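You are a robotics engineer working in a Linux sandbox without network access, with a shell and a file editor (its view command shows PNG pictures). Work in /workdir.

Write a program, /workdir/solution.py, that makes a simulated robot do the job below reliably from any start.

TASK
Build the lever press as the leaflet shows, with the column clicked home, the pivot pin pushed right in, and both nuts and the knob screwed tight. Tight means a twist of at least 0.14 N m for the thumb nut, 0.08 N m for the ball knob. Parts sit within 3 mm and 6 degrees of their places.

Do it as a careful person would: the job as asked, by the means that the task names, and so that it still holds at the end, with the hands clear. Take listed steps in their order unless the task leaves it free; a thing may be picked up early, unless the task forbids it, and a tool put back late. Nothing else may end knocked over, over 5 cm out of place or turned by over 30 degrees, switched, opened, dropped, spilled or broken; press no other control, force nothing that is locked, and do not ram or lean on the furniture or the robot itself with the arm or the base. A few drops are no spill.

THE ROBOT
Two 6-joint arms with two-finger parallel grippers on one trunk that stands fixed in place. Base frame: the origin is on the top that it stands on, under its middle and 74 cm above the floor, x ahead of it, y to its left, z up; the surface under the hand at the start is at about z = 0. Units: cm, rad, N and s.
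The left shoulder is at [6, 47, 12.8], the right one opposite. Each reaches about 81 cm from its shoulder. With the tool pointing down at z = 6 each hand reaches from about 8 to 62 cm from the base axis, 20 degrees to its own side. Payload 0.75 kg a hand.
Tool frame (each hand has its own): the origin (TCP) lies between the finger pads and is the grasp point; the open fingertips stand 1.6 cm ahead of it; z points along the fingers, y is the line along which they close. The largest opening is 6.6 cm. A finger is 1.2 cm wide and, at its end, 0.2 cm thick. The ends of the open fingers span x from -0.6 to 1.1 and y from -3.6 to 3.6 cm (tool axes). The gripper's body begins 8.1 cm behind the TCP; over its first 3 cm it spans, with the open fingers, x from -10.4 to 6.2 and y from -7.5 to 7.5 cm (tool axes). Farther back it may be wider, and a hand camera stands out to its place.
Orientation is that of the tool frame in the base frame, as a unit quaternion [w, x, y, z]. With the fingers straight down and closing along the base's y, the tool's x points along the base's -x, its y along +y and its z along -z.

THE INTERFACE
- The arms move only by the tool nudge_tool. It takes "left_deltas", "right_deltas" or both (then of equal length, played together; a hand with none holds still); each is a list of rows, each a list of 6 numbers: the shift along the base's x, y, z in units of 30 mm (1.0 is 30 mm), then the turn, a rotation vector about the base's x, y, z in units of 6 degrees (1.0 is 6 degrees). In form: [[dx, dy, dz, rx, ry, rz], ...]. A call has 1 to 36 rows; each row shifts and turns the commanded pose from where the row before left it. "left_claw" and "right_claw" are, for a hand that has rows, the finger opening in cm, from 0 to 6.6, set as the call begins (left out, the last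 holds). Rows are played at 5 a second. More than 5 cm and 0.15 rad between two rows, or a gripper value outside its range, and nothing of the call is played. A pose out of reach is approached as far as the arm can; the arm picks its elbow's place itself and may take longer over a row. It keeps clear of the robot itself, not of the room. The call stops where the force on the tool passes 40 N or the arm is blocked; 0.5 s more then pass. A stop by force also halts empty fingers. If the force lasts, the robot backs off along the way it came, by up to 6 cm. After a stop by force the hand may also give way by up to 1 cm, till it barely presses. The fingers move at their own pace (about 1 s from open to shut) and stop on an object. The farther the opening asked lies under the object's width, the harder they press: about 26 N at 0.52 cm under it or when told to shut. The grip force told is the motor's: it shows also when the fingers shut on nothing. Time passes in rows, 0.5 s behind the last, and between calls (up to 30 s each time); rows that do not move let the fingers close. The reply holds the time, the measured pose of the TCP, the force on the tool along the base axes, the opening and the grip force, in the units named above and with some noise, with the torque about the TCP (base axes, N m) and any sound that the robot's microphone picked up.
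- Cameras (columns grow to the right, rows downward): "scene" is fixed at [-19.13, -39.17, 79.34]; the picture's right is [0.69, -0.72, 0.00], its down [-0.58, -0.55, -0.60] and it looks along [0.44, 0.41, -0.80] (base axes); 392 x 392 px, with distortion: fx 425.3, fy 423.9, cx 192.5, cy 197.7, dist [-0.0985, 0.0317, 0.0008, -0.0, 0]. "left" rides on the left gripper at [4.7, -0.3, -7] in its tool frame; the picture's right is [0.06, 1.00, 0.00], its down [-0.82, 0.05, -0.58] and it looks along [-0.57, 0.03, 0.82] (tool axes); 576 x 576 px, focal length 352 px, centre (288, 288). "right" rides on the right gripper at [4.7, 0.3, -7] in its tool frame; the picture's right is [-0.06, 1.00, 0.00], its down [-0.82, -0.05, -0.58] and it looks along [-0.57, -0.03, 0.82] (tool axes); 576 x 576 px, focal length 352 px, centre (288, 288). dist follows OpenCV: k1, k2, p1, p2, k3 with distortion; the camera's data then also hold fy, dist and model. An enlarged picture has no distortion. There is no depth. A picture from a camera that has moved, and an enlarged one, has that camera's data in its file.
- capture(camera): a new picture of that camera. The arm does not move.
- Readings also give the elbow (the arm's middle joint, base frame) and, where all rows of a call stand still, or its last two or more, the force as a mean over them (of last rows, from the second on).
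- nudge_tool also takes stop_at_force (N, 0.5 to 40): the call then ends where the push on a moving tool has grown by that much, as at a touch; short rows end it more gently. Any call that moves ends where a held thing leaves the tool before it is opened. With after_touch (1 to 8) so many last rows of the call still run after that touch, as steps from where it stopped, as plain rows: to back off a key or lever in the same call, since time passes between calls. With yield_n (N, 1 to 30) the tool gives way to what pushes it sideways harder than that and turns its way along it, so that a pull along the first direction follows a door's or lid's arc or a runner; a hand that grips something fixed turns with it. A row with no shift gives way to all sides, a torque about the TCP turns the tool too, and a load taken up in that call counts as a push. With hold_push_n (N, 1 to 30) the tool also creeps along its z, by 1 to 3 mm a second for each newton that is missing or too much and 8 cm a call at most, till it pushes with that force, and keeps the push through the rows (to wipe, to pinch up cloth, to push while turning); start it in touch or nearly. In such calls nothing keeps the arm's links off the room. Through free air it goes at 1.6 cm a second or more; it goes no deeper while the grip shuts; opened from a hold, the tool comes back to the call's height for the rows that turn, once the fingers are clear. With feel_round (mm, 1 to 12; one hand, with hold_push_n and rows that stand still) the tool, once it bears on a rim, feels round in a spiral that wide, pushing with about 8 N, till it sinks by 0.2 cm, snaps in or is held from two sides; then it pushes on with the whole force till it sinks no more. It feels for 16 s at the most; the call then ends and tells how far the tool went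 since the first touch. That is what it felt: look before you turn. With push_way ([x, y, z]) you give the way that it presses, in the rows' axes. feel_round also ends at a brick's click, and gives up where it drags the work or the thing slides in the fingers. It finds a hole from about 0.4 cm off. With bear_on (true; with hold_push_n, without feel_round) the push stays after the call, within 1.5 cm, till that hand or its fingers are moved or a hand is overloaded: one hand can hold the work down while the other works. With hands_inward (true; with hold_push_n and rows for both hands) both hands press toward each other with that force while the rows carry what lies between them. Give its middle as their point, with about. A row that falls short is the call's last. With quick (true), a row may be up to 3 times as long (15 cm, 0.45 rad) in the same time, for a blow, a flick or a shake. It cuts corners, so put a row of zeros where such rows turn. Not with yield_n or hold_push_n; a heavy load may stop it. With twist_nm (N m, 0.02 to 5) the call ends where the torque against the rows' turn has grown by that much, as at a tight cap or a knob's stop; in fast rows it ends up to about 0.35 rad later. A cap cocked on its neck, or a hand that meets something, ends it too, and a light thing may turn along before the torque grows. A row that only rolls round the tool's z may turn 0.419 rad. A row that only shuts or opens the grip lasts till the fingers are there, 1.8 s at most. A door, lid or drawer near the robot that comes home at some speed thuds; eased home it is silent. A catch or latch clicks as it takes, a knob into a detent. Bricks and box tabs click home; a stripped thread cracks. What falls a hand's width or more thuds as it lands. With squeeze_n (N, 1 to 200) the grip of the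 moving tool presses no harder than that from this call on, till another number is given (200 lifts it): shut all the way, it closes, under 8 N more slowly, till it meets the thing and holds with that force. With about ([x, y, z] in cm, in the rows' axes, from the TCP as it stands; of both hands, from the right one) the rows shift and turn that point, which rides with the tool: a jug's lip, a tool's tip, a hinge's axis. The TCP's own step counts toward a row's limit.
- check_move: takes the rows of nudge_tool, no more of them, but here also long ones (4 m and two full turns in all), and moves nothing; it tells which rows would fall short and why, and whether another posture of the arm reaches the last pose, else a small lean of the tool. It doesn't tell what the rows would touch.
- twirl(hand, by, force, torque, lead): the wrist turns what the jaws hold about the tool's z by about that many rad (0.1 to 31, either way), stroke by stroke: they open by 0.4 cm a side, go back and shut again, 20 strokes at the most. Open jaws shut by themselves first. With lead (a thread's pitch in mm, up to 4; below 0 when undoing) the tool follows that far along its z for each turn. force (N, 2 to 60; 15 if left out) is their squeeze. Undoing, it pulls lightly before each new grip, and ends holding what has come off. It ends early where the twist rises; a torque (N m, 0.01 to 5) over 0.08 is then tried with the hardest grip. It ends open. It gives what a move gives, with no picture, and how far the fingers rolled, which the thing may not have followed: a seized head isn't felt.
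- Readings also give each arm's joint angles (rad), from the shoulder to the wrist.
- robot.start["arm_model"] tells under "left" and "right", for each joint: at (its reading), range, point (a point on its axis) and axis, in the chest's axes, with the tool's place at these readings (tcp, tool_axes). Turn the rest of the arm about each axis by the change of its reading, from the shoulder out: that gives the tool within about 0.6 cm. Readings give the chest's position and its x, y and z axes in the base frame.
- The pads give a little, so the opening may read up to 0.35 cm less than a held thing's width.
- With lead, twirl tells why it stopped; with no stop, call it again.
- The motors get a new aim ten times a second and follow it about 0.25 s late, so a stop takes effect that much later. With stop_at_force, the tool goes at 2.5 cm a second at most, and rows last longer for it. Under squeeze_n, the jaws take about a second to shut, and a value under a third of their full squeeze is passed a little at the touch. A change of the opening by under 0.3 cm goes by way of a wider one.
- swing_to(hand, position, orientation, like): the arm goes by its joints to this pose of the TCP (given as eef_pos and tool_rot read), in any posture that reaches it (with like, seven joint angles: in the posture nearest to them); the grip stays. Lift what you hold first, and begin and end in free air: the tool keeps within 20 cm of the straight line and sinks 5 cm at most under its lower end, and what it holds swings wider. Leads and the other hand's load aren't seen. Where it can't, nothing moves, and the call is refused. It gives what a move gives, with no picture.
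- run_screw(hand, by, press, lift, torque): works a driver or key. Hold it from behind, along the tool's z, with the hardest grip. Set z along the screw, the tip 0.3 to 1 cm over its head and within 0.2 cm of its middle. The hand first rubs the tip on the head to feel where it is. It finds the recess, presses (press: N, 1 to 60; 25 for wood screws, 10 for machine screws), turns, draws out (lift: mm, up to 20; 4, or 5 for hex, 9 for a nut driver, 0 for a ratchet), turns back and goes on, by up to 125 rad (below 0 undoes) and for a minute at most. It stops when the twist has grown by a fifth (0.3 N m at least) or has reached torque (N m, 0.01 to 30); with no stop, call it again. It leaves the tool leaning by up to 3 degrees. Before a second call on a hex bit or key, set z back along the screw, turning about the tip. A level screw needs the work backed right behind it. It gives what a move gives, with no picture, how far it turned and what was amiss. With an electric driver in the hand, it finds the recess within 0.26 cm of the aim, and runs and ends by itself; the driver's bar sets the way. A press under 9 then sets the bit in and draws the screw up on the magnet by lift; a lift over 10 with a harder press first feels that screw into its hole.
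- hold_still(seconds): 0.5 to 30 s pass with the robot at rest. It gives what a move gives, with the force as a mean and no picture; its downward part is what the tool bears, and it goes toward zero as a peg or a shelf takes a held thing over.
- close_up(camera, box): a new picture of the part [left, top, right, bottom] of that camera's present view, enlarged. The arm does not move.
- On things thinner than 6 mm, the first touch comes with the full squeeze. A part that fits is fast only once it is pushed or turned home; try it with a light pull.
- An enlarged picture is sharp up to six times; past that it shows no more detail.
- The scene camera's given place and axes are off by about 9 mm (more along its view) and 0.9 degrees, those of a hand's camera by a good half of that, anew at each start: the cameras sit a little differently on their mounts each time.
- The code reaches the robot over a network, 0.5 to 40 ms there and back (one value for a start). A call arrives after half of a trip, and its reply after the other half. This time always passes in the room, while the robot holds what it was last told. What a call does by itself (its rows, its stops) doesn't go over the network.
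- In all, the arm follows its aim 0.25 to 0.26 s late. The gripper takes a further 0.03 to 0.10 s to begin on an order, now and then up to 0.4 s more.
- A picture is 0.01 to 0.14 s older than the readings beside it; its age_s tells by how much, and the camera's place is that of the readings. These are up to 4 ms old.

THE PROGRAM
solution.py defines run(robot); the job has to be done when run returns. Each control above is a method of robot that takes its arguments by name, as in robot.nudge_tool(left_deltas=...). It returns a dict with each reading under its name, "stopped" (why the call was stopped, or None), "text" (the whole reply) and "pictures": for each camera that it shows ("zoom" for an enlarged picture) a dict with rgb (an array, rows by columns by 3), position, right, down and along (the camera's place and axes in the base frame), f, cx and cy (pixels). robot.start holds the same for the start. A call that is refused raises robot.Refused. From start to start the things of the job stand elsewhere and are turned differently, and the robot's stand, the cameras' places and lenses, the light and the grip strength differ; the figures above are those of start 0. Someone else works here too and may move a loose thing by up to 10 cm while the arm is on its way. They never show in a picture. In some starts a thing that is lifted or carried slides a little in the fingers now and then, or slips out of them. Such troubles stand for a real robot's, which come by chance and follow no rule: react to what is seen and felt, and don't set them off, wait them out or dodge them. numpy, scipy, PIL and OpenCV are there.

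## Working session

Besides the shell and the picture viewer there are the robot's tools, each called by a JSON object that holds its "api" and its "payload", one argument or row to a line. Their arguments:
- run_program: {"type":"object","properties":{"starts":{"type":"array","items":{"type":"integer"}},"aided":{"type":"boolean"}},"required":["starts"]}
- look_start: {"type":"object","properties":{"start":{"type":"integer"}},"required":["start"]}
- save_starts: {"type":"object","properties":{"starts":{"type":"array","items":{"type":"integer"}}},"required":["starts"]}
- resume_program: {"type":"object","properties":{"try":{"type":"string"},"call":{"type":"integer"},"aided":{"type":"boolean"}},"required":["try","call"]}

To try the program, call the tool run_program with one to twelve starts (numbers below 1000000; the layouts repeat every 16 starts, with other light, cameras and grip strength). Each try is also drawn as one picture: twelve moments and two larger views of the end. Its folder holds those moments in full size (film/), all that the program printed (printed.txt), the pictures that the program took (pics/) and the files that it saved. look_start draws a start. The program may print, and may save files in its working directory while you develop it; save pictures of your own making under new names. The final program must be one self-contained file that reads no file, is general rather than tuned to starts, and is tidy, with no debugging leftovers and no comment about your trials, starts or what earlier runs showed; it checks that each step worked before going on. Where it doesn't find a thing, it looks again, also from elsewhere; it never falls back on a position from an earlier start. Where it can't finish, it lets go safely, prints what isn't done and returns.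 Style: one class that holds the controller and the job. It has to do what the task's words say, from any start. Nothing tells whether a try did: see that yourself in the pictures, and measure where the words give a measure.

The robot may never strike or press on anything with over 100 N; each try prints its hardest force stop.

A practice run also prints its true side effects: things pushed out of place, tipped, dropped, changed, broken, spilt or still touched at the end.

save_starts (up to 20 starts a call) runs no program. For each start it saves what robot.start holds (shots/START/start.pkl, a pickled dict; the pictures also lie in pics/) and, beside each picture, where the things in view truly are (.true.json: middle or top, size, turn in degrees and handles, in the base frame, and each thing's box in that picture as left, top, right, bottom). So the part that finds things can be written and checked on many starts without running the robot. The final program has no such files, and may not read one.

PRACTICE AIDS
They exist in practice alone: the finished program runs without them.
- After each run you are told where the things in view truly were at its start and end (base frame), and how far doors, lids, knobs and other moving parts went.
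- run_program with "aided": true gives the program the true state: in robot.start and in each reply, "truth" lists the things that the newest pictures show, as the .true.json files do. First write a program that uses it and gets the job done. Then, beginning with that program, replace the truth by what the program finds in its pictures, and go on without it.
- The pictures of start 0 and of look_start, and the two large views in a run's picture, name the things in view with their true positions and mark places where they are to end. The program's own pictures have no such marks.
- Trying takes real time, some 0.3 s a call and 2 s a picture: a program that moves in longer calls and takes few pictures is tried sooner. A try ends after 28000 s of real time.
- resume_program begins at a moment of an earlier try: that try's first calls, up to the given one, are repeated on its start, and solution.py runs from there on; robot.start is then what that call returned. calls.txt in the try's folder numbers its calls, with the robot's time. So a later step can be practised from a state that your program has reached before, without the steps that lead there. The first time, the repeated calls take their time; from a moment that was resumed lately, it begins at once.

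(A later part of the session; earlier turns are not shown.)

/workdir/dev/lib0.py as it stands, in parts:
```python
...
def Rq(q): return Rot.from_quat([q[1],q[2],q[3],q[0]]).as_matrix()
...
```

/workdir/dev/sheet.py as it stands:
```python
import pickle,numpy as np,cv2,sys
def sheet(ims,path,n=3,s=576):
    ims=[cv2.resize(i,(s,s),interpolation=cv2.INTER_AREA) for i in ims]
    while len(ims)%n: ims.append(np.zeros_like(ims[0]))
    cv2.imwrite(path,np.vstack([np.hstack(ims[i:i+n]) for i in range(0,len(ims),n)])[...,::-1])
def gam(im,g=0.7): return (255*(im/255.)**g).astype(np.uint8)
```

{"api": "run_program", "payload": {
  "starts": [6,7,11],
  "aided": true
}}

```text
start 6: the program ran to its end; ended at 394 s after 240 calls; force stops 0; side effects: none; picture: runs/005_start6/film.png
truly, at the start (base frame, cm): press base middle [20.5, -0.4, 1.9], turned -158.0 degrees; die plate middle [-10.9, 36.6, 0.5], turned -156.0 degrees; brass nest middle [2.9, 28.4, 1.2], turned 47.0 degrees; press head middle [20.1, 24.3, 4.4], turned -96.0 degrees; guide bush middle [16.6, 11.7, 1.9], turned 119.0 degrees; return spring middle [40.9, -31.6, 1.1], turned 106.0 degrees; steel ram middle [30.5, -14.8, 5.2], turned -104.0 degrees; finger guard middle [29.3, -19.9, 3.4], turned -104.0 degrees; red lever middle [8.3, -17.8, 1.6], turned 180.0 degrees; pivot pin middle [11.6, -26.8, 0.9], turned -89.0 degrees; thumb nut middle [11.2, 21.1, 0.7], turned -106.0 degrees; thumb nut middle [25.0, 37.3, 0.7], turned 78.0 degrees; square column middle [26.6, 30.1, 5.6], turned -61.0 degrees; ball knob middle [-0.1, -30.7, 1.4], turned -52.0 degrees; wooden holder middle [29.9, -17.4, 1.5], turned -104.0 degrees; leaflet middle [46.4, 4.8, 13.3], turned -89.0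 degrees
truly, at the end (base frame, cm): press base middle [20.5, -0.4, 1.9], turned -158.0 degrees; die plate middle [-10.9, 36.6, 0.5], turned -156.0 degrees; brass nest middle [2.9, 28.4, 1.2], turned 47.0 degrees; press head middle [20.1, 24.3, 4.4], turned -96.0 degrees; guide bush middle [16.6, 11.7, 1.9], turned 119.0 degrees; return spring middle [40.9, -31.6, 1.1], turned 106.0 degrees; steel ram middle [30.5, -14.8, 5.2], turned -104.0 degrees; finger guard middle [29.3, -19.9, 3.4], turned -104.0 degrees; red lever middle [8.3, -17.8, 1.6], turned 180.0 degrees; pivot pin middle [11.6, -26.8, 0.9], turned -89.0 degrees; thumb nut middle [11.2, 21.1, 0.7], turned -106.0 degrees; thumb nut middle [25.0, 37.3, 0.7], turned 78.0 degrees; square column middle [26.6, 30.1, 5.6], turned -61.0 degrees; ball knob middle [-0.1, -30.7, 1.4], turned -52.0 degrees; wooden holder middle [29.9, -17.4, 1.5], turned -104.0 degrees; leaflet middle [48.5, 6.5, 13.3], turned -95.0 degrees

start 7: the program ran to its end; ended at 413 s after 242 calls; force stops 0; side effects: none; picture: runs/005_start7/film.png
truly, at the start (base frame, cm): press base middle [24.2, -1.9, 1.9], turned 52.0 degrees; die plate middle [39.5, 14.0, 0.5], turned -87.0 degrees; brass nest middle [40.4, 41.8, 1.2], turned 10.0 degrees; press head middle [15.2, 19.1, 4.4], turned -93.0 degrees; guide bush middle [51.7, -27.4, 1.9], turned 160.0 degrees; return spring middle [37.4, -4.2, 1.1], turned 124.0 degrees; steel ram middle [42.6, -15.5, 5.2], turned -74.0 degrees; finger guard middle [44.1, -20.5, 3.4], turned -74.0 degrees; red lever middle [31.9, -22.7, 1.6], turned -88.0 degrees; pivot pin middle [21.4, -28.6, 0.9], turned -114.0 degrees; thumb nut middle [24.5, 26.5,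 0.7], turned 48.0 degrees; thumb nut middle [13.2, 31.8, 0.7], turned -160.0 degrees; square column middle [43.3, 27.5, 5.6], turned -95.0 degrees; ball knob middle [41.7, -44.3, 1.4], turned 52.0 degrees; wooden holder middle [43.3, -18.0, 1.5], turned -74.0 degrees; leaflet middle [60.2, 1.5, 13.3], turned -88.0 degrees
truly, at the end (base frame, cm): press base middle [24.2, -1.9, 1.9], turned 52.0 degrees; die plate middle [39.5, 14.0, 0.5], turned -87.0 degrees; brass nest middle [40.4, 41.8, 1.2], turned 10.0 degrees; press head middle [15.2, 19.1, 4.4], turned -93.0 degrees; guide bush middle [51.7, -27.4, 1.9], turned 160.0 degrees; steel ram middle [42.6, -15.5, 5.2], turned -74.0 degrees; finger guard middle [44.1, -20.5, 3.4], turned -74.0 degrees; red lever middle [31.9, -22.7, 1.6], turned -88.0 degrees; pivot pin middle [21.4, -28.6, 0.9], turned -114.0 degrees; thumb nut middle [24.5, 26.5, 0.7], turned 48.0 degrees; thumb nut middle [13.2, 31.8, 0.7], turned -160.0 degrees; square column middle [43.3, 27.5, 5.6], turned -95.0 degrees; ball knob middle [41.7, -44.3, 1.4], turned 52.0 degrees; wooden holder middle [43.3, -18.0, 1.5], turned -74.0 degrees; leaflet middle [60.7, 1.2, 13.3], turned -87.0 degrees

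start 11: the program ran to its end; ended at 372 s after 240 calls; force stops 0; side effects: none; picture: runs/005_start11/film.png
truly, at the start (base frame, cm): press base middle [22.9, -13.6, 1.9], turned 76.0 degrees; die plate middle [16.2, 17.5, 0.5], turned 138.0 degrees; brass nest middle [25.4, 32.5, 1.2], turned 22.0 degrees; press head middle [38.8, 15.9, 4.4], turned 129.0 degrees; guide bush middle [28.4, 3.9, 1.9], turned 91.0 degrees; return spring middle [37.0, -3.0, 1.1], turned 129.0 degrees; steel ram middle [41.6, -24.8, 5.2], turned -101.0 degrees; finger guard middle [40.6, -29.9, 3.4], turned -101.0 degrees; red lever middle [33.2, -21.0, 1.6], turned -90.0 degrees; pivot pin middle [17.3, -28.2, 0.9], turned -85.0 degrees; thumb nut middle [18.6, 31.3, 0.7], turned 117.0 degrees; thumb nut middle [34.0, 44.3, 0.7], turned -52.0 degrees; square column middle [40.4, 24.3, 5.6], turned -75.0 degrees; ball knob middle [19.3, -40.4, 1.4], turned -141.0 degrees; leaflet middle [57.2, 9.4, 13.3], turned -91.0 degrees; wooden holder middle [41.1, -27.3, 1.5], turned -101.0 degrees
truly, at the end (base frame, cm): press base middle [22.9, -13.6, 1.9], turned 76.0 degrees; die plate middle [16.2, 17.5, 0.5], turned 138.0 degrees; press head middle [38.8, 15.9, 4.4], turned 129.0 degrees; guide bush middle [28.4, 3.9, 1.9], turned 91.0 degrees; steel ram middle [41.6, -24.8, 5.2], turned -101.0 degrees; finger guard middle [40.6, -29.9, 3.4], turned -101.0 degrees; red lever middle [33.2, -21.0, 1.6], turned -90.0 degrees; pivot pin middle [17.3, -28.2, 0.9], turned -85.0 degrees; thumb nut middle [18.6, 31.3, 0.7], turned 117.0 degrees; thumb nut middle [34.0, 44.3, 0.7], turned -52.0 degrees; square column middle [40.4, 24.3, 5.6], turned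 -75.0 degrees; ball knob middle [19.3, -40.4, 1.4], turned -141.0 degrees; wooden holder middle [41.1, -27.3, 1.5], turned -101.0 degrees; leaflet middle [57.2, 9.4, 13.3], turned -91.0 degrees
```

```bash
cd /workdir; ls runs runs/*start6; du -sh runs/*; df -h . | tail -1
```

```text
runs:
002_start0
003_start0
004_start12
005_start11
005_start6
005_start7

runs/005_start6:
calls.txt
film
film.png
pics
printed.txt
solution.py
truth.pkl
v0.pkl
v1.pkl
v2.pkl
7.4M	runs/002_start0
3.9M	runs/003_start0
100M	runs/004_start12
104M	runs/005_start11
109M	runs/005_start6
103M	runs/005_start7
/dev/vda        252G  1.9G   80G   3% /
```

```bash
cd /workdir; for s in 6 7 11; do mkdir -p data/s$s; cp runs/005_start$s/*.pkl data/s$s/; done; cat >> dev/sheet.py <<'E'
import glob
def load(s):
    V=[]
    for f in sorted(glob.glob(f'/workdir/data/s{s}/v*.pkl')): V+=pickle.load(open(f,'rb'))
    return V,pickle.load(open(f'/workdir/data/s{s}/truth.pkl','rb'))
def dec(p):
    p=dict(p)
    if p['rgb'].ndim<3: p['rgb']=cv2.imdecode(p['rgb'],1)
    return p
E
python3 -c "
import sys; sys.path.insert(0,'dev')
from sheet import *
V,T=load(7)
print([(i,v['name'][-4:]) for i,v in enumerate(V) if i==0 or V[i-1]['name']!=v['name']])
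F=[v for v in V if v['name']=='fingers']
sheet([gam(dec(v['pic'])['rgb'],.5) for v in [F[0],F[2],F[3]]]+[gam(dec(v['pic'])['rgb'][::-1,::-1],.5) for v in V if v['name']=='other'],'tmp/a.png',4,480)
"
```

```text
[(0, 'base'), (12, 'head'), (17, ' nut'), (22, 'lumn'), (27, 'gers'), (32, 'base'), (44, 'bush'), (49, 'lder'), (54, 'ever'), (59, ' pin'), (64, 'knob'), (69, 'gers'), (74, 'ther')]
```

View /workdir/tmp/a.png

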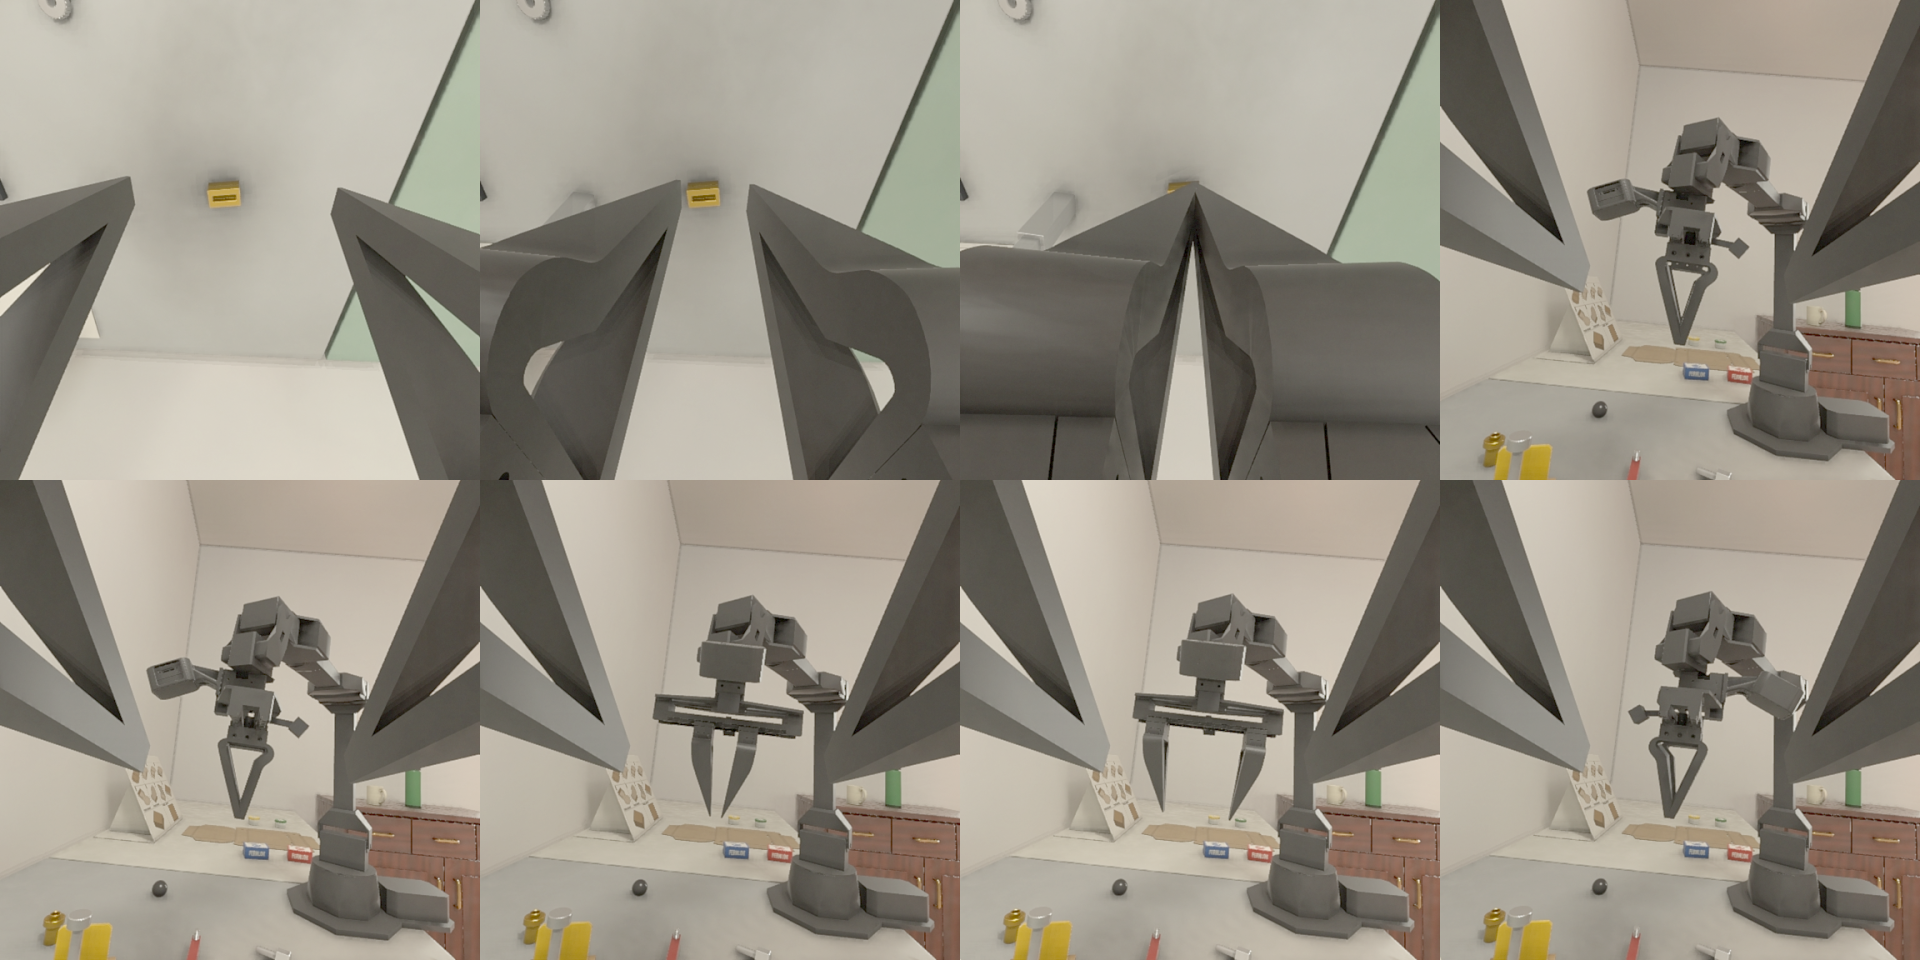

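```bash
cd /workdir; mkdir -p src; cat > src/a_geom.py <<'E'
from types import SimpleNamespace as Bag

import cv2
import numpy as np
from scipy.spatial import ConvexHull
from scipy.spatial.transform import Rotation

# ---------------------------------------------------------------- frames (cm, rad)

PI = np.pi
DEG = PI / 180
X, Y, Z = np.eye(3)
norm = np.linalg.norm


def rot(vector):
    return cv2.Rodrigues(np.asarray(vector, float))[0]


def rotvec(matrix):
    return Rotation.from_matrix(matrix[..., :3, :3]).as_rotvec()


def frame(position=(0, 0, 0), axes=np.eye(3)):
    pose = np.eye(4)
    pose[:3, :3], pose[:3, 3] = axes, position
    return pose


def turn(vector):
    return frame(axes=rot(vector))


def inv(pose):
    return frame(-pose[:3, 3] @ pose[:3, :3], pose[:3, :3].T)


def carry(pose, points):
    return np.asarray(points, float) @ pose[:3, :3].T + pose[:3, 3]


def step(twist):
    return frame(twist[:3], rot(twist[3:]))


def twist_of(pose):
    return np.concatenate([pose[..., :3, 3], rotvec(pose)], -1)


def unit(vectors):
    return vectors / np.maximum(norm(vectors, axis=-1, keepdims=True), 1e-12)


def wrap(angle, period=2 * PI):
    return (angle + period / 2) % period - period / 2


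def heading(pose):
    return np.arctan2(pose[1, 0], pose[0, 0])


def swing(start, end):
    """The shortest rotation that takes one direction to another, as a vector."""
    axis = np.cross(start, end)
    return unit(axis) * np.arctan2(norm(axis), start @ end)


# ---------------------------------------------------------------- solid models

def square(x, y, *levels):
    """Corners of stacked rectangles, each given as (z, half length, half width)."""
    return np.array([(x + i * a, y + j * b, z) for z, a, b in levels for i in (-1, 1) for j in (-1, 1)])


def lathe(x, y, *levels, sides=28):
    """Corners of stacked circles, each given as (z, radius)."""
    angles = np.arange(sides) * 2 * PI / sides
    return np.array([(x + r * np.cos(a), y + r * np.sin(a), z) for z, r in levels for a in angles])


def crosswise(x, z, *levels):
    """A lathed solid along y."""
    return lathe(x, z, *levels)[:, [0, 2, 1]]


def slab(outline, half):
    """An outline in x and z, given a thickness along y."""
    return np.array([(x, y, z) for x, z in outline for y in (-half, half)])


def block(x, y, a, b, low, high, radius=0.0):
    """A box with rounded edges."""
    core = square(x, y, (low + radius, a - radius, b - radius), (high - radius, a - radius, b - radius))
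    arc = np.array([(np.cos(t), np.sin(t), 0) for t in np.radians([0, 20, 45, 70, 90])])
    rounds = np.vstack([np.roll(arc, k, 1) for k in range(3)]) * radius
    return np.unique(np.vstack([c + rounds * np.sign(c - core.mean(0)) for c in core]).round(6), axis=0)


def make_shape(solids, holes=(), spacing=0.15, ball=None):
    """A union of convex solids less convex holes, with sample points along all of its edges."""
    planes, rows = [], []
    for index, corners in enumerate([*solids, *holes]):
        hull = ConvexHull(corners)
        planes.append(hull.equations[np.unique(hull.equations.round(4) + 0.0, axis=0, return_index=True)[1]])
        side = 1 if index < len(solids) else -1
        for face, others in enumerate(hull.neighbors):
            for k, other in enumerate(others):
                one, two = hull.equations[[face, other], :3]
                if other < face or one @ two > 0.9999:
                    continue
                a, b = corners[np.delete(hull.simplices[face], k)]
                length = norm(b - a)
                middle = unit(one + two)
                crease = 1.0 if one @ two < 0.88 else 0.3 * (length > 0.5 and np.sort(abs(middle))[1] > 0.7 and one @ two < 0.95)
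                if not crease and length < 0.15:
                    continue
                count = max(1, round(length / spacing))
                for t in (np.arange(count) + 0.5) / count:
                    rows.append([*a + (b - a) * t, *(b - a) / length, *one, *two, *middle * side,
                                 crease, length / count, index])
    rows = np.array(rows)
    corners = np.vstack(solids)
    shape = Bag(solids=list(solids), planes=np.vstack(planes), starts=np.cumsum([0] + [len(p) for p in planes[:-1]]),
                ball=ball, corners=corners[ConvexHull(corners).vertices], low=corners.min(0), high=corners.max(0))
    shape.middle, shape.radius = (shape.low + shape.high) / 2, norm(shape.high - shape.low) / 2
    across = np.cross(rows[:, 3:6], rows[:, 12:15])
    filled = sum(inside(shape, rows[:, :3] + 0.012 * (np.cos(a) * rows[:, 12:15] + np.sin(a) * across)).astype(int)
                 for a in (np.arange(24) + 0.37) * PI / 12)
    real = (filled > 0) & (filled < 23) & ((abs(filled - 12) > 1) | (rows[:, 15] < 1))
    shape.edges = rows[real & ((rows[:, 15] == 1) | (rows[:, 17] < len(solids)))]
    return shape


def depths(shape, points):
    """How far the points lie outside each solid and hole (below zero within it)."""
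    return np.maximum.reduceat(points @ shape.planes[:, :3].T + shape.planes[:, 3], shape.starts, axis=1)


def inside(shape, points):
    within, count = depths(shape, points) < 0, len(shape.solids)
    return within[:, :count].any(1) & ~within[:, count:].any(1)


def hides(shape, points, eye):
    """Whether the shape lies between each point and the eye (all in the shape's frame)."""
    span = norm(eye - points, axis=1)[:, None]
    rate = (eye - points) / span @ shape.planes[:, :3].T
    rate[abs(rate) < 1e-9] = 1e-9
    cut = -(points @ shape.planes[:, :3].T + shape.planes[:, 3]) / rate
    enter = np.maximum(np.maximum.reduceat(np.where(rate < 0, cut, -1e9), shape.starts, axis=1), 0.04)
    leave = np.minimum(np.minimum.reduceat(np.where(rate > 0, cut, 1e9), shape.starts, axis=1), span)
    count = len(shape.solids)
    probe = np.hstack([enter[:, :count], leave[:, count:]])[:, :, None] + 0.01
    within = (probe > enter[:, None]) & (probe < leave[:, None])
    return (within[..., :count].any(2) & ~within[..., count:].any(2)).any(1)
E
cat > src/c_vision.py <<'E'


# ---------------------------------------------------------------- fitting models to pictures

def prepare(picture):
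    """A picture with the brightness and colour channels in which edges are sought."""
    rgb = np.asarray(picture["rgb"])[..., :3]
    red, green, blue = np.moveaxis(np.log(rgb.astype(np.float32) + 20), 2, 0)
    channels = np.dstack([0.3 * red + 0.5 * green + 0.2 * blue, 0.8 * (red - green), 0.3 * (red + green) - 0.6 * blue])
    return Bag(rgb=rgb, f=picture["f"], centre=np.array([picture["cx"], picture["cy"]]) - 0.5,
               size=np.array(rgb.shape[1::-1]), channels=channels, blurred={})


def blurred(view, sigma):
    if sigma not in view.blurred:
        view.blurred[sigma] = cv2.GaussianBlur(view.channels, (0, 0), sigma)
    return view.blurred[sigma]


def project(view, points):
    return view.centre + view.f * points[..., :2] / np.maximum(points[..., 2:], 0.1)


def rays(view, pixels):
    flat = (np.asarray(pixels, float) - view.centre) / view.f
    return np.concatenate([flat, np.ones_like(flat[..., :1])], -1)


def sample(image, pixels):
    pixels = np.asarray(pixels, np.float32)
    return cv2.remap(image, pixels[..., 0], pixels[..., 1], cv2.INTER_LINEAR, borderMode=cv2.BORDER_REPLICATE)


def screened(points, screens):
    """Which points (camera frame) lie behind one of the screens, each a shape with its pose."""
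    result = np.zeros(len(points), bool)
    ways = unit(points)
    for shape, pose in screens:
        middle = carry(pose, shape.middle)
        near = ~result & (norm(np.cross(ways, middle), axis=1) < shape.radius)
        if near.any():
            back = inv(pose)
            result[near] = hides(shape, carry(back, points[near]), back[:3, 3])
    return result


def outline(view, shape, pose, screens=(), most=500):
    """The model's edge points that show in the picture, with their directions and weights."""
    eye = inv(pose)[:3, 3]
    if shape.ball:
        middle, radius = shape.ball
        way, distance = unit(eye - middle), norm(eye - middle)
        ring = lathe(0, 0, (0, 1), sides=72) @ rot(swing(Z, way)).T
        points = middle + way * radius ** 2 / distance + ring * radius * np.sqrt(max(1 - (radius / distance) ** 2, 0.01))
        along, weight, rim = np.cross(way, ring), np.full(72, radius * PI / 36), np.ones(72, bool)
        keep = points[:, 2] > 0
    else:
        edges = shape.edges
        rim = ((eye - edges[:, :3]) * edges[:, 6:9]).sum(1) * ((eye - edges[:, :3]) * edges[:, 9:12]).sum(1) < 0
        points, along, weight = edges[:, :3], edges[:, 3:6], np.where(rim, 1, edges[:, 15]) * edges[:, 16]
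        keep = weight > 0
        screens = [(shape, pose), *screens]
    seen = carry(pose, points)
    pixels = project(view, seen)
    keep = np.flatnonzero(keep & (seen[:, 2] > 1) & ((pixels > 3) & (pixels < view.size - 4)).all(1))
    stride = len(keep) // (2 * most) + 1
    keep = keep[::stride]
    keep = keep[~screened(seen[keep], screens)]
    slant = norm(np.cross(unit(points[keep] - eye), along[keep]), axis=1)
    return Bag(points=points[keep], along=along[keep], weight=weight[keep] * slant * stride, rim=rim[keep])


def trace(view, line, pose):
    """Pixels and normals of an outline, and how a twist of the model moves it along the normals."""
    points, along = carry(pose, line.points), line.along @ pose[:3, :3].T
    flat = points[:, :2] / points[:, 2:]
    normals = unit(along[:, :2] - flat * along[:, 2:])[:, ::-1] * [1, -1]
    shift = np.column_stack([normals, -(normals * flat).sum(1)]) * view.f / points[:, 2:] @ pose[:3, :3]
    return project(view, points), normals, np.hstack([shift, np.cross(line.points, shift)])


def saturate(contrast):
    return contrast ** 2 / (contrast ** 2 + 0.035 ** 2) * (0.7 + 0.3 * contrast / (contrast + 0.15))


def edge_candidates(view, pixels, normals, reach, sigma):
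    """Offsets and strengths of the best edges along each normal."""
    offsets = np.arange(-reach - 2, reach + 3, dtype=float)
    lines = pixels[:, None] + offsets[:, None] * normals[:, None]
    beside = normals[:, None, ::-1] * [1, -1] * sigma * 1.5
    profile = sum(sample(blurred(view, sigma), lines + k * beside) for k in (-1, 0, 1)) / 3
    slope = norm(profile[:, 2:] - profile[:, :-2], axis=2) * 1.25 * np.hypot(sigma, 1)
    before, here, after = slope[:, :-2], slope[:, 1:-1], slope[:, 2:]
    peak = np.where((here > before) & (here >= after), here, 0)
    place = offsets[2:-2] + np.clip(0.5 * (after - before) / np.maximum(2 * here - before - after, 1e-9), -0.5, 0.5)
    best = np.argsort(-peak, axis=1)[:, :5]
    return np.take_along_axis(place, best, 1), saturate(np.take_along_axis(peak, best, 1))


def edge_maps(view, low, high, shrink):
    """Edge strength in eight directions over a window of the picture, one cell per `shrink` pixels."""
    grid = np.stack(np.meshgrid(np.arange(low[0] - 1, high[0] + 1), np.arange(low[1] - 1, high[1] + 1)), -1) * shrink
    sigma = round(0.3 + 0.45 * shrink, 1)
    patch = sample(blurred(view, sigma), grid)
    gain = 1.25 * np.hypot(sigma, 1) / shrink
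    dx, dy = (patch[1:-1, 2:] - patch[1:-1, :-2]) * gain, (patch[2:, 1:-1] - patch[:-2, 1:-1]) * gain
    xx, xy, yy = (dx * dx).sum(2), (dx * dy).sum(2), (dy * dy).sum(2)
    strength = saturate(np.sqrt(xx + yy))
    maps = []
    for angle in np.arange(8) * PI / 8:
        c, s = np.cos(angle), np.sin(angle)
        maps.append(strength * (((c * c * xx + 2 * c * s * xy + s * s * yy) / (xx + yy + 1e-9)) ** 4 - 0.15))
    return np.array(maps, np.float32)


def slide(view, shape, poses, reach, screens=(), count=3):
    """Slides each pose's outline over the picture by up to `reach` cm and returns the best matches."""
    distance = carry(poses[0], shape.middle)[2]
    scale = view.f / distance
    shrink = max(1, round(max(scale * reach / 24, scale * shape.radius / 70)))
    cells = int(scale * reach / shrink) + 1
    traces = []
    for pose in poses:
        line = outline(view, shape, pose, screens, 130)
        if len(line.points) > 8:
            pixels, normals, _ = trace(view, line, pose)
            bins = np.round(np.arctan2(normals[:, 1], normals[:, 0]) * 8 / PI).astype(int) % 8
            traces.append((pose, np.round(pixels / shrink).astype(int), bins, line.weight / line.weight.sum()))
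    if not traces:
        return []
    every = np.vstack([t[1] for t in traces])
    low = every.min(0) - cells
    maps = edge_maps(view, low, every.max(0) + cells + 1, shrink)
    windows = np.lib.stride_tricks.sliding_window_view(maps, (2 * cells + 1,) * 2, (1, 2))
    found = []
    for pose, pixels, bins, weight in traces:
        corner = pixels - cells - low
        score = np.tensordot(weight.astype(np.float32), windows[bins, corner[:, 1], corner[:, 0]], 1)
        peaks = np.argwhere(score == cv2.dilate(score, np.ones((5, 5))))
        middle = carry(pose, shape.middle)
        for row, column in peaks[np.argsort(-score[tuple(peaks.T)])[:count]]:
            offset = np.array([column - cells, row - cells, 0]) * shrink * middle[2] / view.f
            found.append((score[row, column], frame(offset) @ pose))
    return [pose for _, pose in sorted(found, key=lambda f: -f[0])[:count]]


def snap(view, shape, pose, spread, screens=(), reach=0.3, anchor=None):
    """Pulls a model onto the edges within `reach` cm; `spread` (sigmas or a covariance) ties it to `anchor`."""
    anchor = pose if anchor is None else anchor
    spread = np.asarray(spread, float)
    tie = np.linalg.inv(spread) if spread.ndim == 2 else np.diag(spread ** -2)
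    scale = view.f / max(carry(pose, shape.middle)[2], 3)
    fine = np.hypot(0.6, 0.012 * scale)
    widths = np.geomspace(max(reach * scale / 2, 1.5 * fine), fine, 9)
    for stage in (widths[:3], widths[3:6], widths[6:]):
        line = outline(view, shape, pose, screens)
        if len(line.points) < 8:
            return Bag(pose=pose, information=np.zeros((6, 6)), score=0.0, length=0.0)
        pixels, normals, jacobian = trace(view, line, pose)
        places, strengths = edge_candidates(view, pixels, normals, int(2.5 * stage[0]) + 2, 1.6 if scale > 70 else 0.8)
        base, change = twist_of(inv(anchor) @ pose), np.zeros(6)
        for width in np.repeat(stage, 3):
            odds = strengths * np.exp(-0.5 * ((places - (jacobian @ change)[:, None]) / width) ** 2)
            share = odds * strengths / (odds.sum(1, keepdims=True) + 0.1) * line.weight[:, None] * 2 / (width * fine)
            information = jacobian.T * share.sum(1) @ jacobian
            change = np.linalg.solve(information + tie, jacobian.T @ (share * places).sum(1) - tie @ base)
        pose = pose @ step(change)
    miss = places - (jacobian @ change)[:, None]
    odds = strengths * np.exp(-0.5 * (miss / (1.5 * fine)) ** 2)
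    return Bag(pose=pose, information=information, score=odds.max(1) @ line.weight / line.weight.sum(),
               length=line.weight.sum(), line=line, match=odds.max(1))
E
cat > dev/pm.py <<'E'
exec(open('/workdir/src/a_geom.py').read());exec(open('/workdir/src/c_vision.py').read())
import json,os
PAR=dict(
 base=dict(a=9.5,b=4.8,h=1.4,r=.25,sx=-6,sa=2.2,sh=3.8,sr=.15,ha=1.23,hc=1.35,tx=.4,ty=3.2,tr=.3,th=3.75,gx=6.4,ga=.8,gb=3.6,gh=2.6,la=.28,lb=2.83,lc=.1),
 plate=dict(a=2,b=4.4,h=1,wa=1.13,wb=1.83,c=.1,y=3.2,r=.33,rc=.47),
 nut=dict(r=1.12,h=1.4,z=.4,hub=.7,b=.3,bc=.42),
 nest=dict(a=1.1,b=1.8,h=2.3,pa=.4,pb=1.25,c=.08,d=1.2,bc=.1),
 column=dict(a=1.2,h=9.2,t=.85,top=11.25,c=.15,bc=.15),
 head=dict(x0=-1.9,x1=8.2,b=1.7,h=2.6,r=.15,cx=2.6,ca=1.1,cb=1.45,gap=.65,top=8.8,fl=6.6,pz=7.7,pr=.37,pc=.5,ha=.88,hx=6.4,hr=.92,hc=1.05),
 bush=dict(r=.9,z1=2.4,R=1.3,z2=3.3,s=.65,h=3.7,b=.46,bc=.56,c=.1),
 spring=dict(R=.97,r=.72,h=2.2),
 ram=dict(r=.45,z=8.6,R=1.1,h=9.6),
 guard=dict(a=.25,b=2.8,h=6.,c=.4),
 holder=dict(a=4.8,b=3.6,x=-.4,h=3.,l=1.6,hx=-2.6,hr=.55,sx=2.6,sa=.33,sb=2.9),
 lever=dict(x0=-2.1,x1=10.9,b=.6,h=2.1,z0=.4,xa=1.,xb=1.3,xc=5.,z1=1.2,pz=1.25,pr=.37,pc=.48,sx=9.9,sr=.4,top=3.2),
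 pin=dict(R=1.,h=1.8,r=.35,l=4.9,c=.3,tip=.17),
 knob=dict(r=1.5,z=1.22),
)
if os.path.exists('/workdir/dev/par.json'):
    for k,v in json.load(open('/workdir/dev/par.json')).items(): PAR[k].update({a:b for a,b in v.items() if a in PAR[k]})
def build(n,par=None):
    p=Bag(**(par or PAR[n]))
    if n=='base': return make_shape([block(0,0,p.a,p.b,0,p.h,p.r),block(p.sx,0,p.sa,p.sa,p.h-p.sr,p.sh,p.sr),block(p.gx,0,p.ga,p.gb,p.h-.1,p.gh,.1)]+[lathe(p.tx,s*p.ty,(p.h,p.tr),(p.th-.08,p.tr),(p.th,p.tr-.08)) for s in(-1,1)],
        [square(p.sx,0,(p.h,p.ha,p.ha),(p.sh-.12,p.ha,p.ha)),square(p.sx,0,(p.sh-.12,p.ha,p.ha),(p.sh,p.hc,p.hc)),square(p.gx,0,(p.h,p.la,p.lb),(p.gh-p.lc,p.la,p.lb)),square(p.gx,0,(p.gh-p.lc,p.la,p.lb),(p.gh,p.la+p.lc,p.lb+p.lc))],.25)
    if n=='plate': return make_shape([block(0,0,p.a,p.b,0,p.h)],[square(0,0,(0,p.wa,p.wb),(p.h-p.c,p.wa,p.wb)),square(0,0,(p.h-p.c,p.wa,p.wb),(p.h,p.wa+p.c,p.wb+p.c))]+[lathe(0,s*p.y,*l) for s in(-1,1) for l in(((0,p.r),(p.h-p.rc+p.r,p.r)),((p.h-p.rc+p.r,p.r),(p.h,p.rc)))])
    if n=='nut': return make_shape([lathe(0,0,(p.z,p.r),(p.h,p.r)),lathe(0,0,(0,p.hub),(p.z,p.hub))],[lathe(0,0,(0,p.b),(p.h-p.bc+p.b,p.b)),lathe(0,0,(p.h-p.bc+p.b,p.b),(p.h,p.bc))])
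    if n=='nest': return make_shape([square(0,0,(0,p.a-p.bc,p.b-p.bc),(p.bc,p.a,p.b),(p.h,p.a,p.b))],[square(0,0,(p.d,p.pa,p.pb),(p.h-p.c,p.pa,p.pb)),square(0,0,(p.h-p.c,p.pa,p.pb),(p.h,p.pa+p.c,p.pb+p.c))])
    if n=='column': return make_shape([square(0,0,(0,p.a-p.bc,p.a-p.bc),(p.bc,p.a,p.a),(p.h,p.a,p.a)),square(0,0,(p.h,p.t,p.t),(p.top-p.c,p.t,p.t),(p.top,p.t-p.c,p.t-p.c))])
    if n=='head': return make_shape([block((p.x0+p.x1)/2,0,(p.x1-p.x0)/2,p.b,0,p.h,p.r),block(p.cx,0,p.ca,p.gap,p.h,p.fl)]+[block(p.cx,s*(p.cb+p.gap)/2,p.ca,(p.cb-p.gap)/2,p.h-.1,p.top,.1) for s in(-1,1)],
        [square(0,0,(0,p.ha,p.ha),(p.h,p.ha,p.ha)),lathe(p.hx,0,(0,p.hr),(p.h-p.hc+p.hr,p.hr)),lathe(p.hx,0,(p.h-p.hc+p.hr,p.hr),(p.h,p.hc))]+[crosswise(p.cx,p.pz,*l) for s in(-1,1) for l in(((s*p.gap,p.pr),(s*(p.cb-p.pc+p.pr),p.pr)),((s*(p.cb-p.pc+p.pr),p.pr),(s*p.cb,p.pc)))],.2)
    if n=='bush': return make_shape([lathe(0,0,(0,p.r-p.c),(p.c,p.r),(p.z1,p.r)),lathe(0,0,(p.z1,p.R),(p.z2,p.R)),lathe(0,0,(p.z2,p.s),(p.h,p.s))],[lathe(0,0,(0,p.b),(p.h-p.bc+p.b,p.b)),lathe(0,0,(p.h-p.bc+p.b,p.b),(p.h,p.bc))])
    if n=='spring': return make_shape([lathe(0,0,(0,p.R),(p.h,p.R))],[lathe(0,0,(0,p.r),(p.h,p.r))])
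    if n=='ram': return make_shape([lathe(0,0,(0,p.r-.1),(.1,p.r),(p.z,p.r)),lathe(0,0,(p.z,p.R),(p.h,p.R))])
    if n=='guard': return make_shape([slab([(s*x,z) for s in(-1,1) for x,z in((p.b,0),(p.b,p.h-p.c),(p.b-p.c,p.h))],p.a)[:,[1,0,2]]])
    if n=='holder': return make_shape([block((p.x-p.a)/2,0,(p.x+p.a)/2,p.b,0,p.h),block((p.x+p.a)/2,0,(p.a-p.x)/2,p.b,0,p.l)],[lathe(p.hx,0,(.4,p.hr),(p.h,p.hr)),square(p.sx,0,(.4,p.sa,p.sb),(p.l,p.sa,p.sb))],.25)
    if n=='lever': return make_shape([slab([(p.x0,p.z0),(p.xa,p.z0),(p.xa,p.h),(p.x0,p.h)],p.b),slab([(p.xa,p.z0),(p.xb,0),(p.xc,0),(p.x1,p.z1),(p.x1,p.h),(p.xa,p.h)],p.b),lathe(p.sx,0,(p.h,p.sr),(p.top-.08,p.sr),(p.top,p.sr-.08))],
        [crosswise(0,p.pz,(-p.b+p.pc-p.pr,p.pr),(p.b-p.pc+p.pr,p.pr))]+[crosswise(0,p.pz,(s*(p.b-p.pc+p.pr),p.pr),(s*p.b,p.pc)) for s in(-1,1)])
    if n=='pin': return make_shape([lathe(0,0,(0,p.R),(p.h,p.R),sides=6),lathe(0,0,(0,p.r),(p.h-p.l+p.c,p.r),(p.h-p.l,p.tip))])
    if n=='knob': return make_shape([lathe(0,0,*[(p.z+p.r*np.sin(a),p.r*np.cos(a)) for a in np.linspace(-np.arcsin(p.z/p.r),1.45,9)],sides=16)],ball=(np.array([0,0,p.z]),p.r))
NAMES={'press base':'base','die plate':'plate','thumb nut':'nut','brass nest':'nest','square column':'column','press head':'head','guide bush':'bush','return spring':'spring','steel ram':'ram','finger guard':'guard','wooden holder':'holder','red lever':'lever','pivot pin':'pin','ball knob':'knob'}
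def true_pose(t,S):
    n=NAMES[t['name']];R=rot(Z*t['yaw']*DEG);c=np.array(t['centre'],float)
    if n=='pin': R=R@rot(X*PI/2);c[2]=.866
    else: c[2]=S[n].middle[2]+t['foot_top_z'][0]
    return frame(c-R@S[n].middle,R)
def campose(p): return frame(p['position'],np.column_stack([p['right'],p['down'],p['along']]))
def draw(view,shape,pose,screens=(),im=None,k=1,col=(255,0,255)):
    if im is None: im=cv2.resize((255*(view.rgb/255.)**.7).astype(np.uint8),None,fx=k,fy=k,interpolation=cv2.INTER_CUBIC)
    l=outline(view,shape,pose,screens)
    for u in project(view,carry(pose,l.points)): cv2.circle(im,tuple((((u+.5)*k-.5)*16).astype(int).tolist()),16,col,-1,cv2.LINE_AA,4)
    return im
E
cat > dev/m1.py <<'E'
import sys; sys.path.insert(0,'/workdir/dev')
from pm import *
from sheet import *
import time
t=time.time();S={n:build(n) for n in PAR};print(time.time()-t,{n:len(s.edges) for n,s in S.items()})
V,T=load(7)
W=[(NAMES[t['name']],true_pose(t,S)) for t in T if t['name'] in NAMES]
ims=[]
for i in map(int,sys.argv[1:]):
    v=V[i];n=NAMES[v['name']];z=dec(v['zoom']);view=prepare(z);C=inv(campose(z))
    P=[C@p for m,p in W if m==n][-1]
    t=time.time();c=slide(view,S[n],[P],norm(P[:3,3])*.1);t1=time.time()
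    f=max((snap(view,S[n],p,[1,1,1,.08,.08,.08]) for p in c),key=lambda f:f.score)
    print(i,n,round(f.score,2),round(t1-t,2),round(time.time()-t1,2))
    u=project(view,carry(f.pose,S[n].corners));m=(u.min(0)+u.max(0))/2;w=int(np.ptp(u,axis=0).max()*1.15)
    im=draw(view,S[n],f.pose,k=2)
    ims.append(cv2.getRectSubPix(im,(2*w,2*w),tuple(2*m))[::-1,::-1])
sheet(ims,'/workdir/tmp/a.png',4,480)
E
python3 dev/m1.py 0 3 12 14 17 22 44 49 54 56 57 59
```

```text
0.7358956336975098 {'base': 4454, 'plate': 942, 'nut': 560, 'nest': 504, 'column': 616, 'head': 3538, 'bush': 1036, 'spring': 532, 'ram': 1988, 'guard': 320, 'holder': 558, 'lever': 898, 'pin': 828, 'knob': 784}
0 base 0.62 0.01 0.05
3 base 0.66 0.01 0.05
12 head 0.63 0.01 0.04
14 head 0.57 0.01 0.04
17 nut 0.66 0.01 0.02
22 column 0.67 0.0 0.02
44 bush 0.62 0.01 0.02
49 holder 0.53 0.0 0.02
54 lever 0.77 0.01 0.03
56 lever 0.71 0.01 0.03
57 lever 0.64 0.01 0.03
59 pin 0.56 0.01 0.02
```

View /workdir/tmp/a.png

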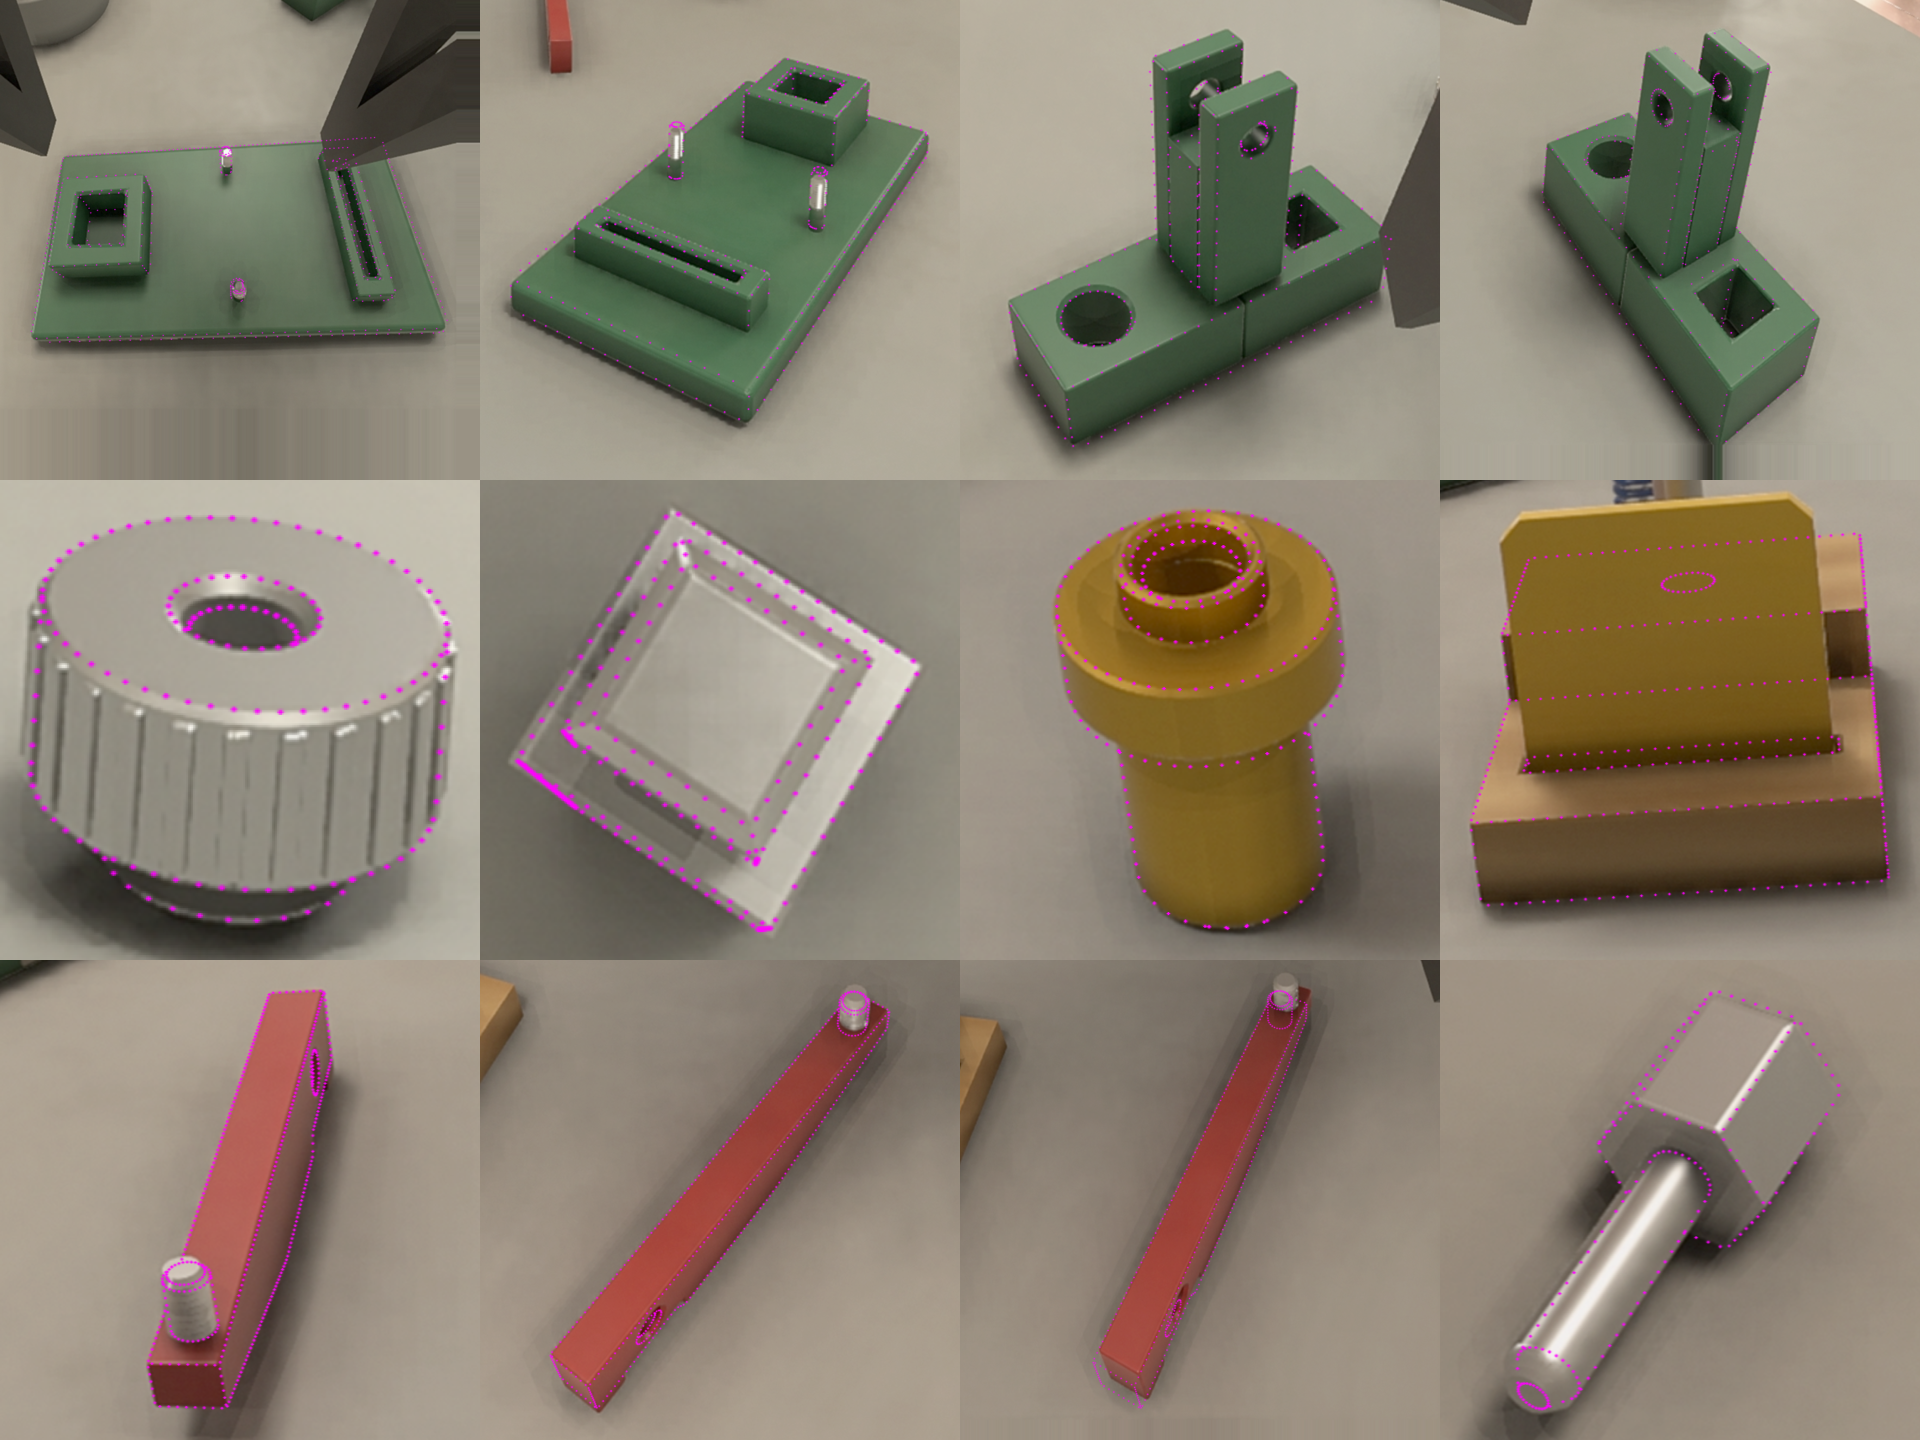

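```bash
cd /workdir; python3 - <<'E'
s=open('dev/pm.py').read()
s=s.replace(" knob=dict(r=1.5,z=1.22),\n"," knob=dict(r=1.5,z=1.22),\n finger=dict(x0=-.4,x1=.8,y0=0.,t=.2,z=1.6,z1=1.6,xb0=-1.9,xb1=3.1,yi=.35,yo=2.2,yo1=2.2),\n")
s=s.replace("def build(n,par=None):\n    p=Bag(**(par or PAR[n]))\n","""def build(n,par=None,w=6.6):
    p=Bag(**(par or PAR[n]))
    if n=='finger':
        c=np.array([(p.x0,p.y0,p.z),(p.x0,p.y0+p.t,p.z),(p.x1,p.y0,p.z1),(p.x1,p.y0+p.t,p.z1),(p.xb0,p.yi,-5),(p.xb0,p.yo,-5),(p.xb1,p.yi,-5),(p.xb1,p.yo,-5)])
        c[2:4,2]=p.z
        return make_shape([(c+[0,w/2,0])*[1,s,1] for s in(-1,1)],spacing=.1)
""")
s=s.replace("[lathe(0,0,(p.z,p.r),(p.h,p.r)),lathe","[lathe(0,0,(p.z,p.r),(p.h-p.c,p.r),(p.h,p.rt)),lathe").replace("nut=dict(r=1.12,","nut=dict(c=.09,rt=1.04,r=1.12,")
s=s.replace("(p.top,p.t-p.c,p.t-p.c)","(p.top,p.tt,p.tt)").replace("top=11.25,c=.15","top=11.25,tt=.7,c=.15")
open('dev/pm.py','w').write(s)
E
cat > dev/m2.py <<'E'
import sys; sys.path.insert(0,'/workdir/dev')
from pm import *
from sheet import *
from lib0 import Rq
V,T=load(7)
ims=[]
for v in [v for v in V if v['name']=='fingers'][:8]:
    h=v['h'];p=dec(v['pic']);view=prepare(p);st=v['st']
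    M=inv(campose(p))@frame(st[h+'_eef_pos'],Rq(st[h+'_tool_rot']))
    s=build('finger',w=st[h+'_width'])
    im=draw(view,s,M,col=(0,255,0));ims.append(im);print(st[h+'_width'],inv(M)[:3].round(3).tolist())
sheet([ims[i] for i in (0,1,2,5)],'/workdir/tmp/a.png',4,480)
E
python3 dev/m2.py | sed -n '1p;2p;3p;4p;6p'
```

```text
6.63 [[0.059, -0.817, -0.574, 4.657], [0.998, 0.048, 0.034, -0.335], [-0.0, -0.575, 0.818, -6.949]]
4.49 [[0.059, -0.817, -0.574, 4.656], [0.998, 0.049, 0.033, -0.32], [0.001, -0.575, 0.818, -6.95]]
2.21 [[0.06, -0.816, -0.574, 4.666], [0.998, 0.049, 0.035, -0.34], [-0.0, -0.575, 0.818, -6.94]]
0.02 [[0.058, -0.817, -0.574, 4.677], [0.998, 0.048, 0.033, -0.325], [0.0, -0.575, 0.818, -6.93]]
6.58 [[-0.058, -0.816, -0.575, 4.643], [0.998, -0.047, -0.035, 0.217], [0.002, -0.576, 0.817, -6.891]]
```

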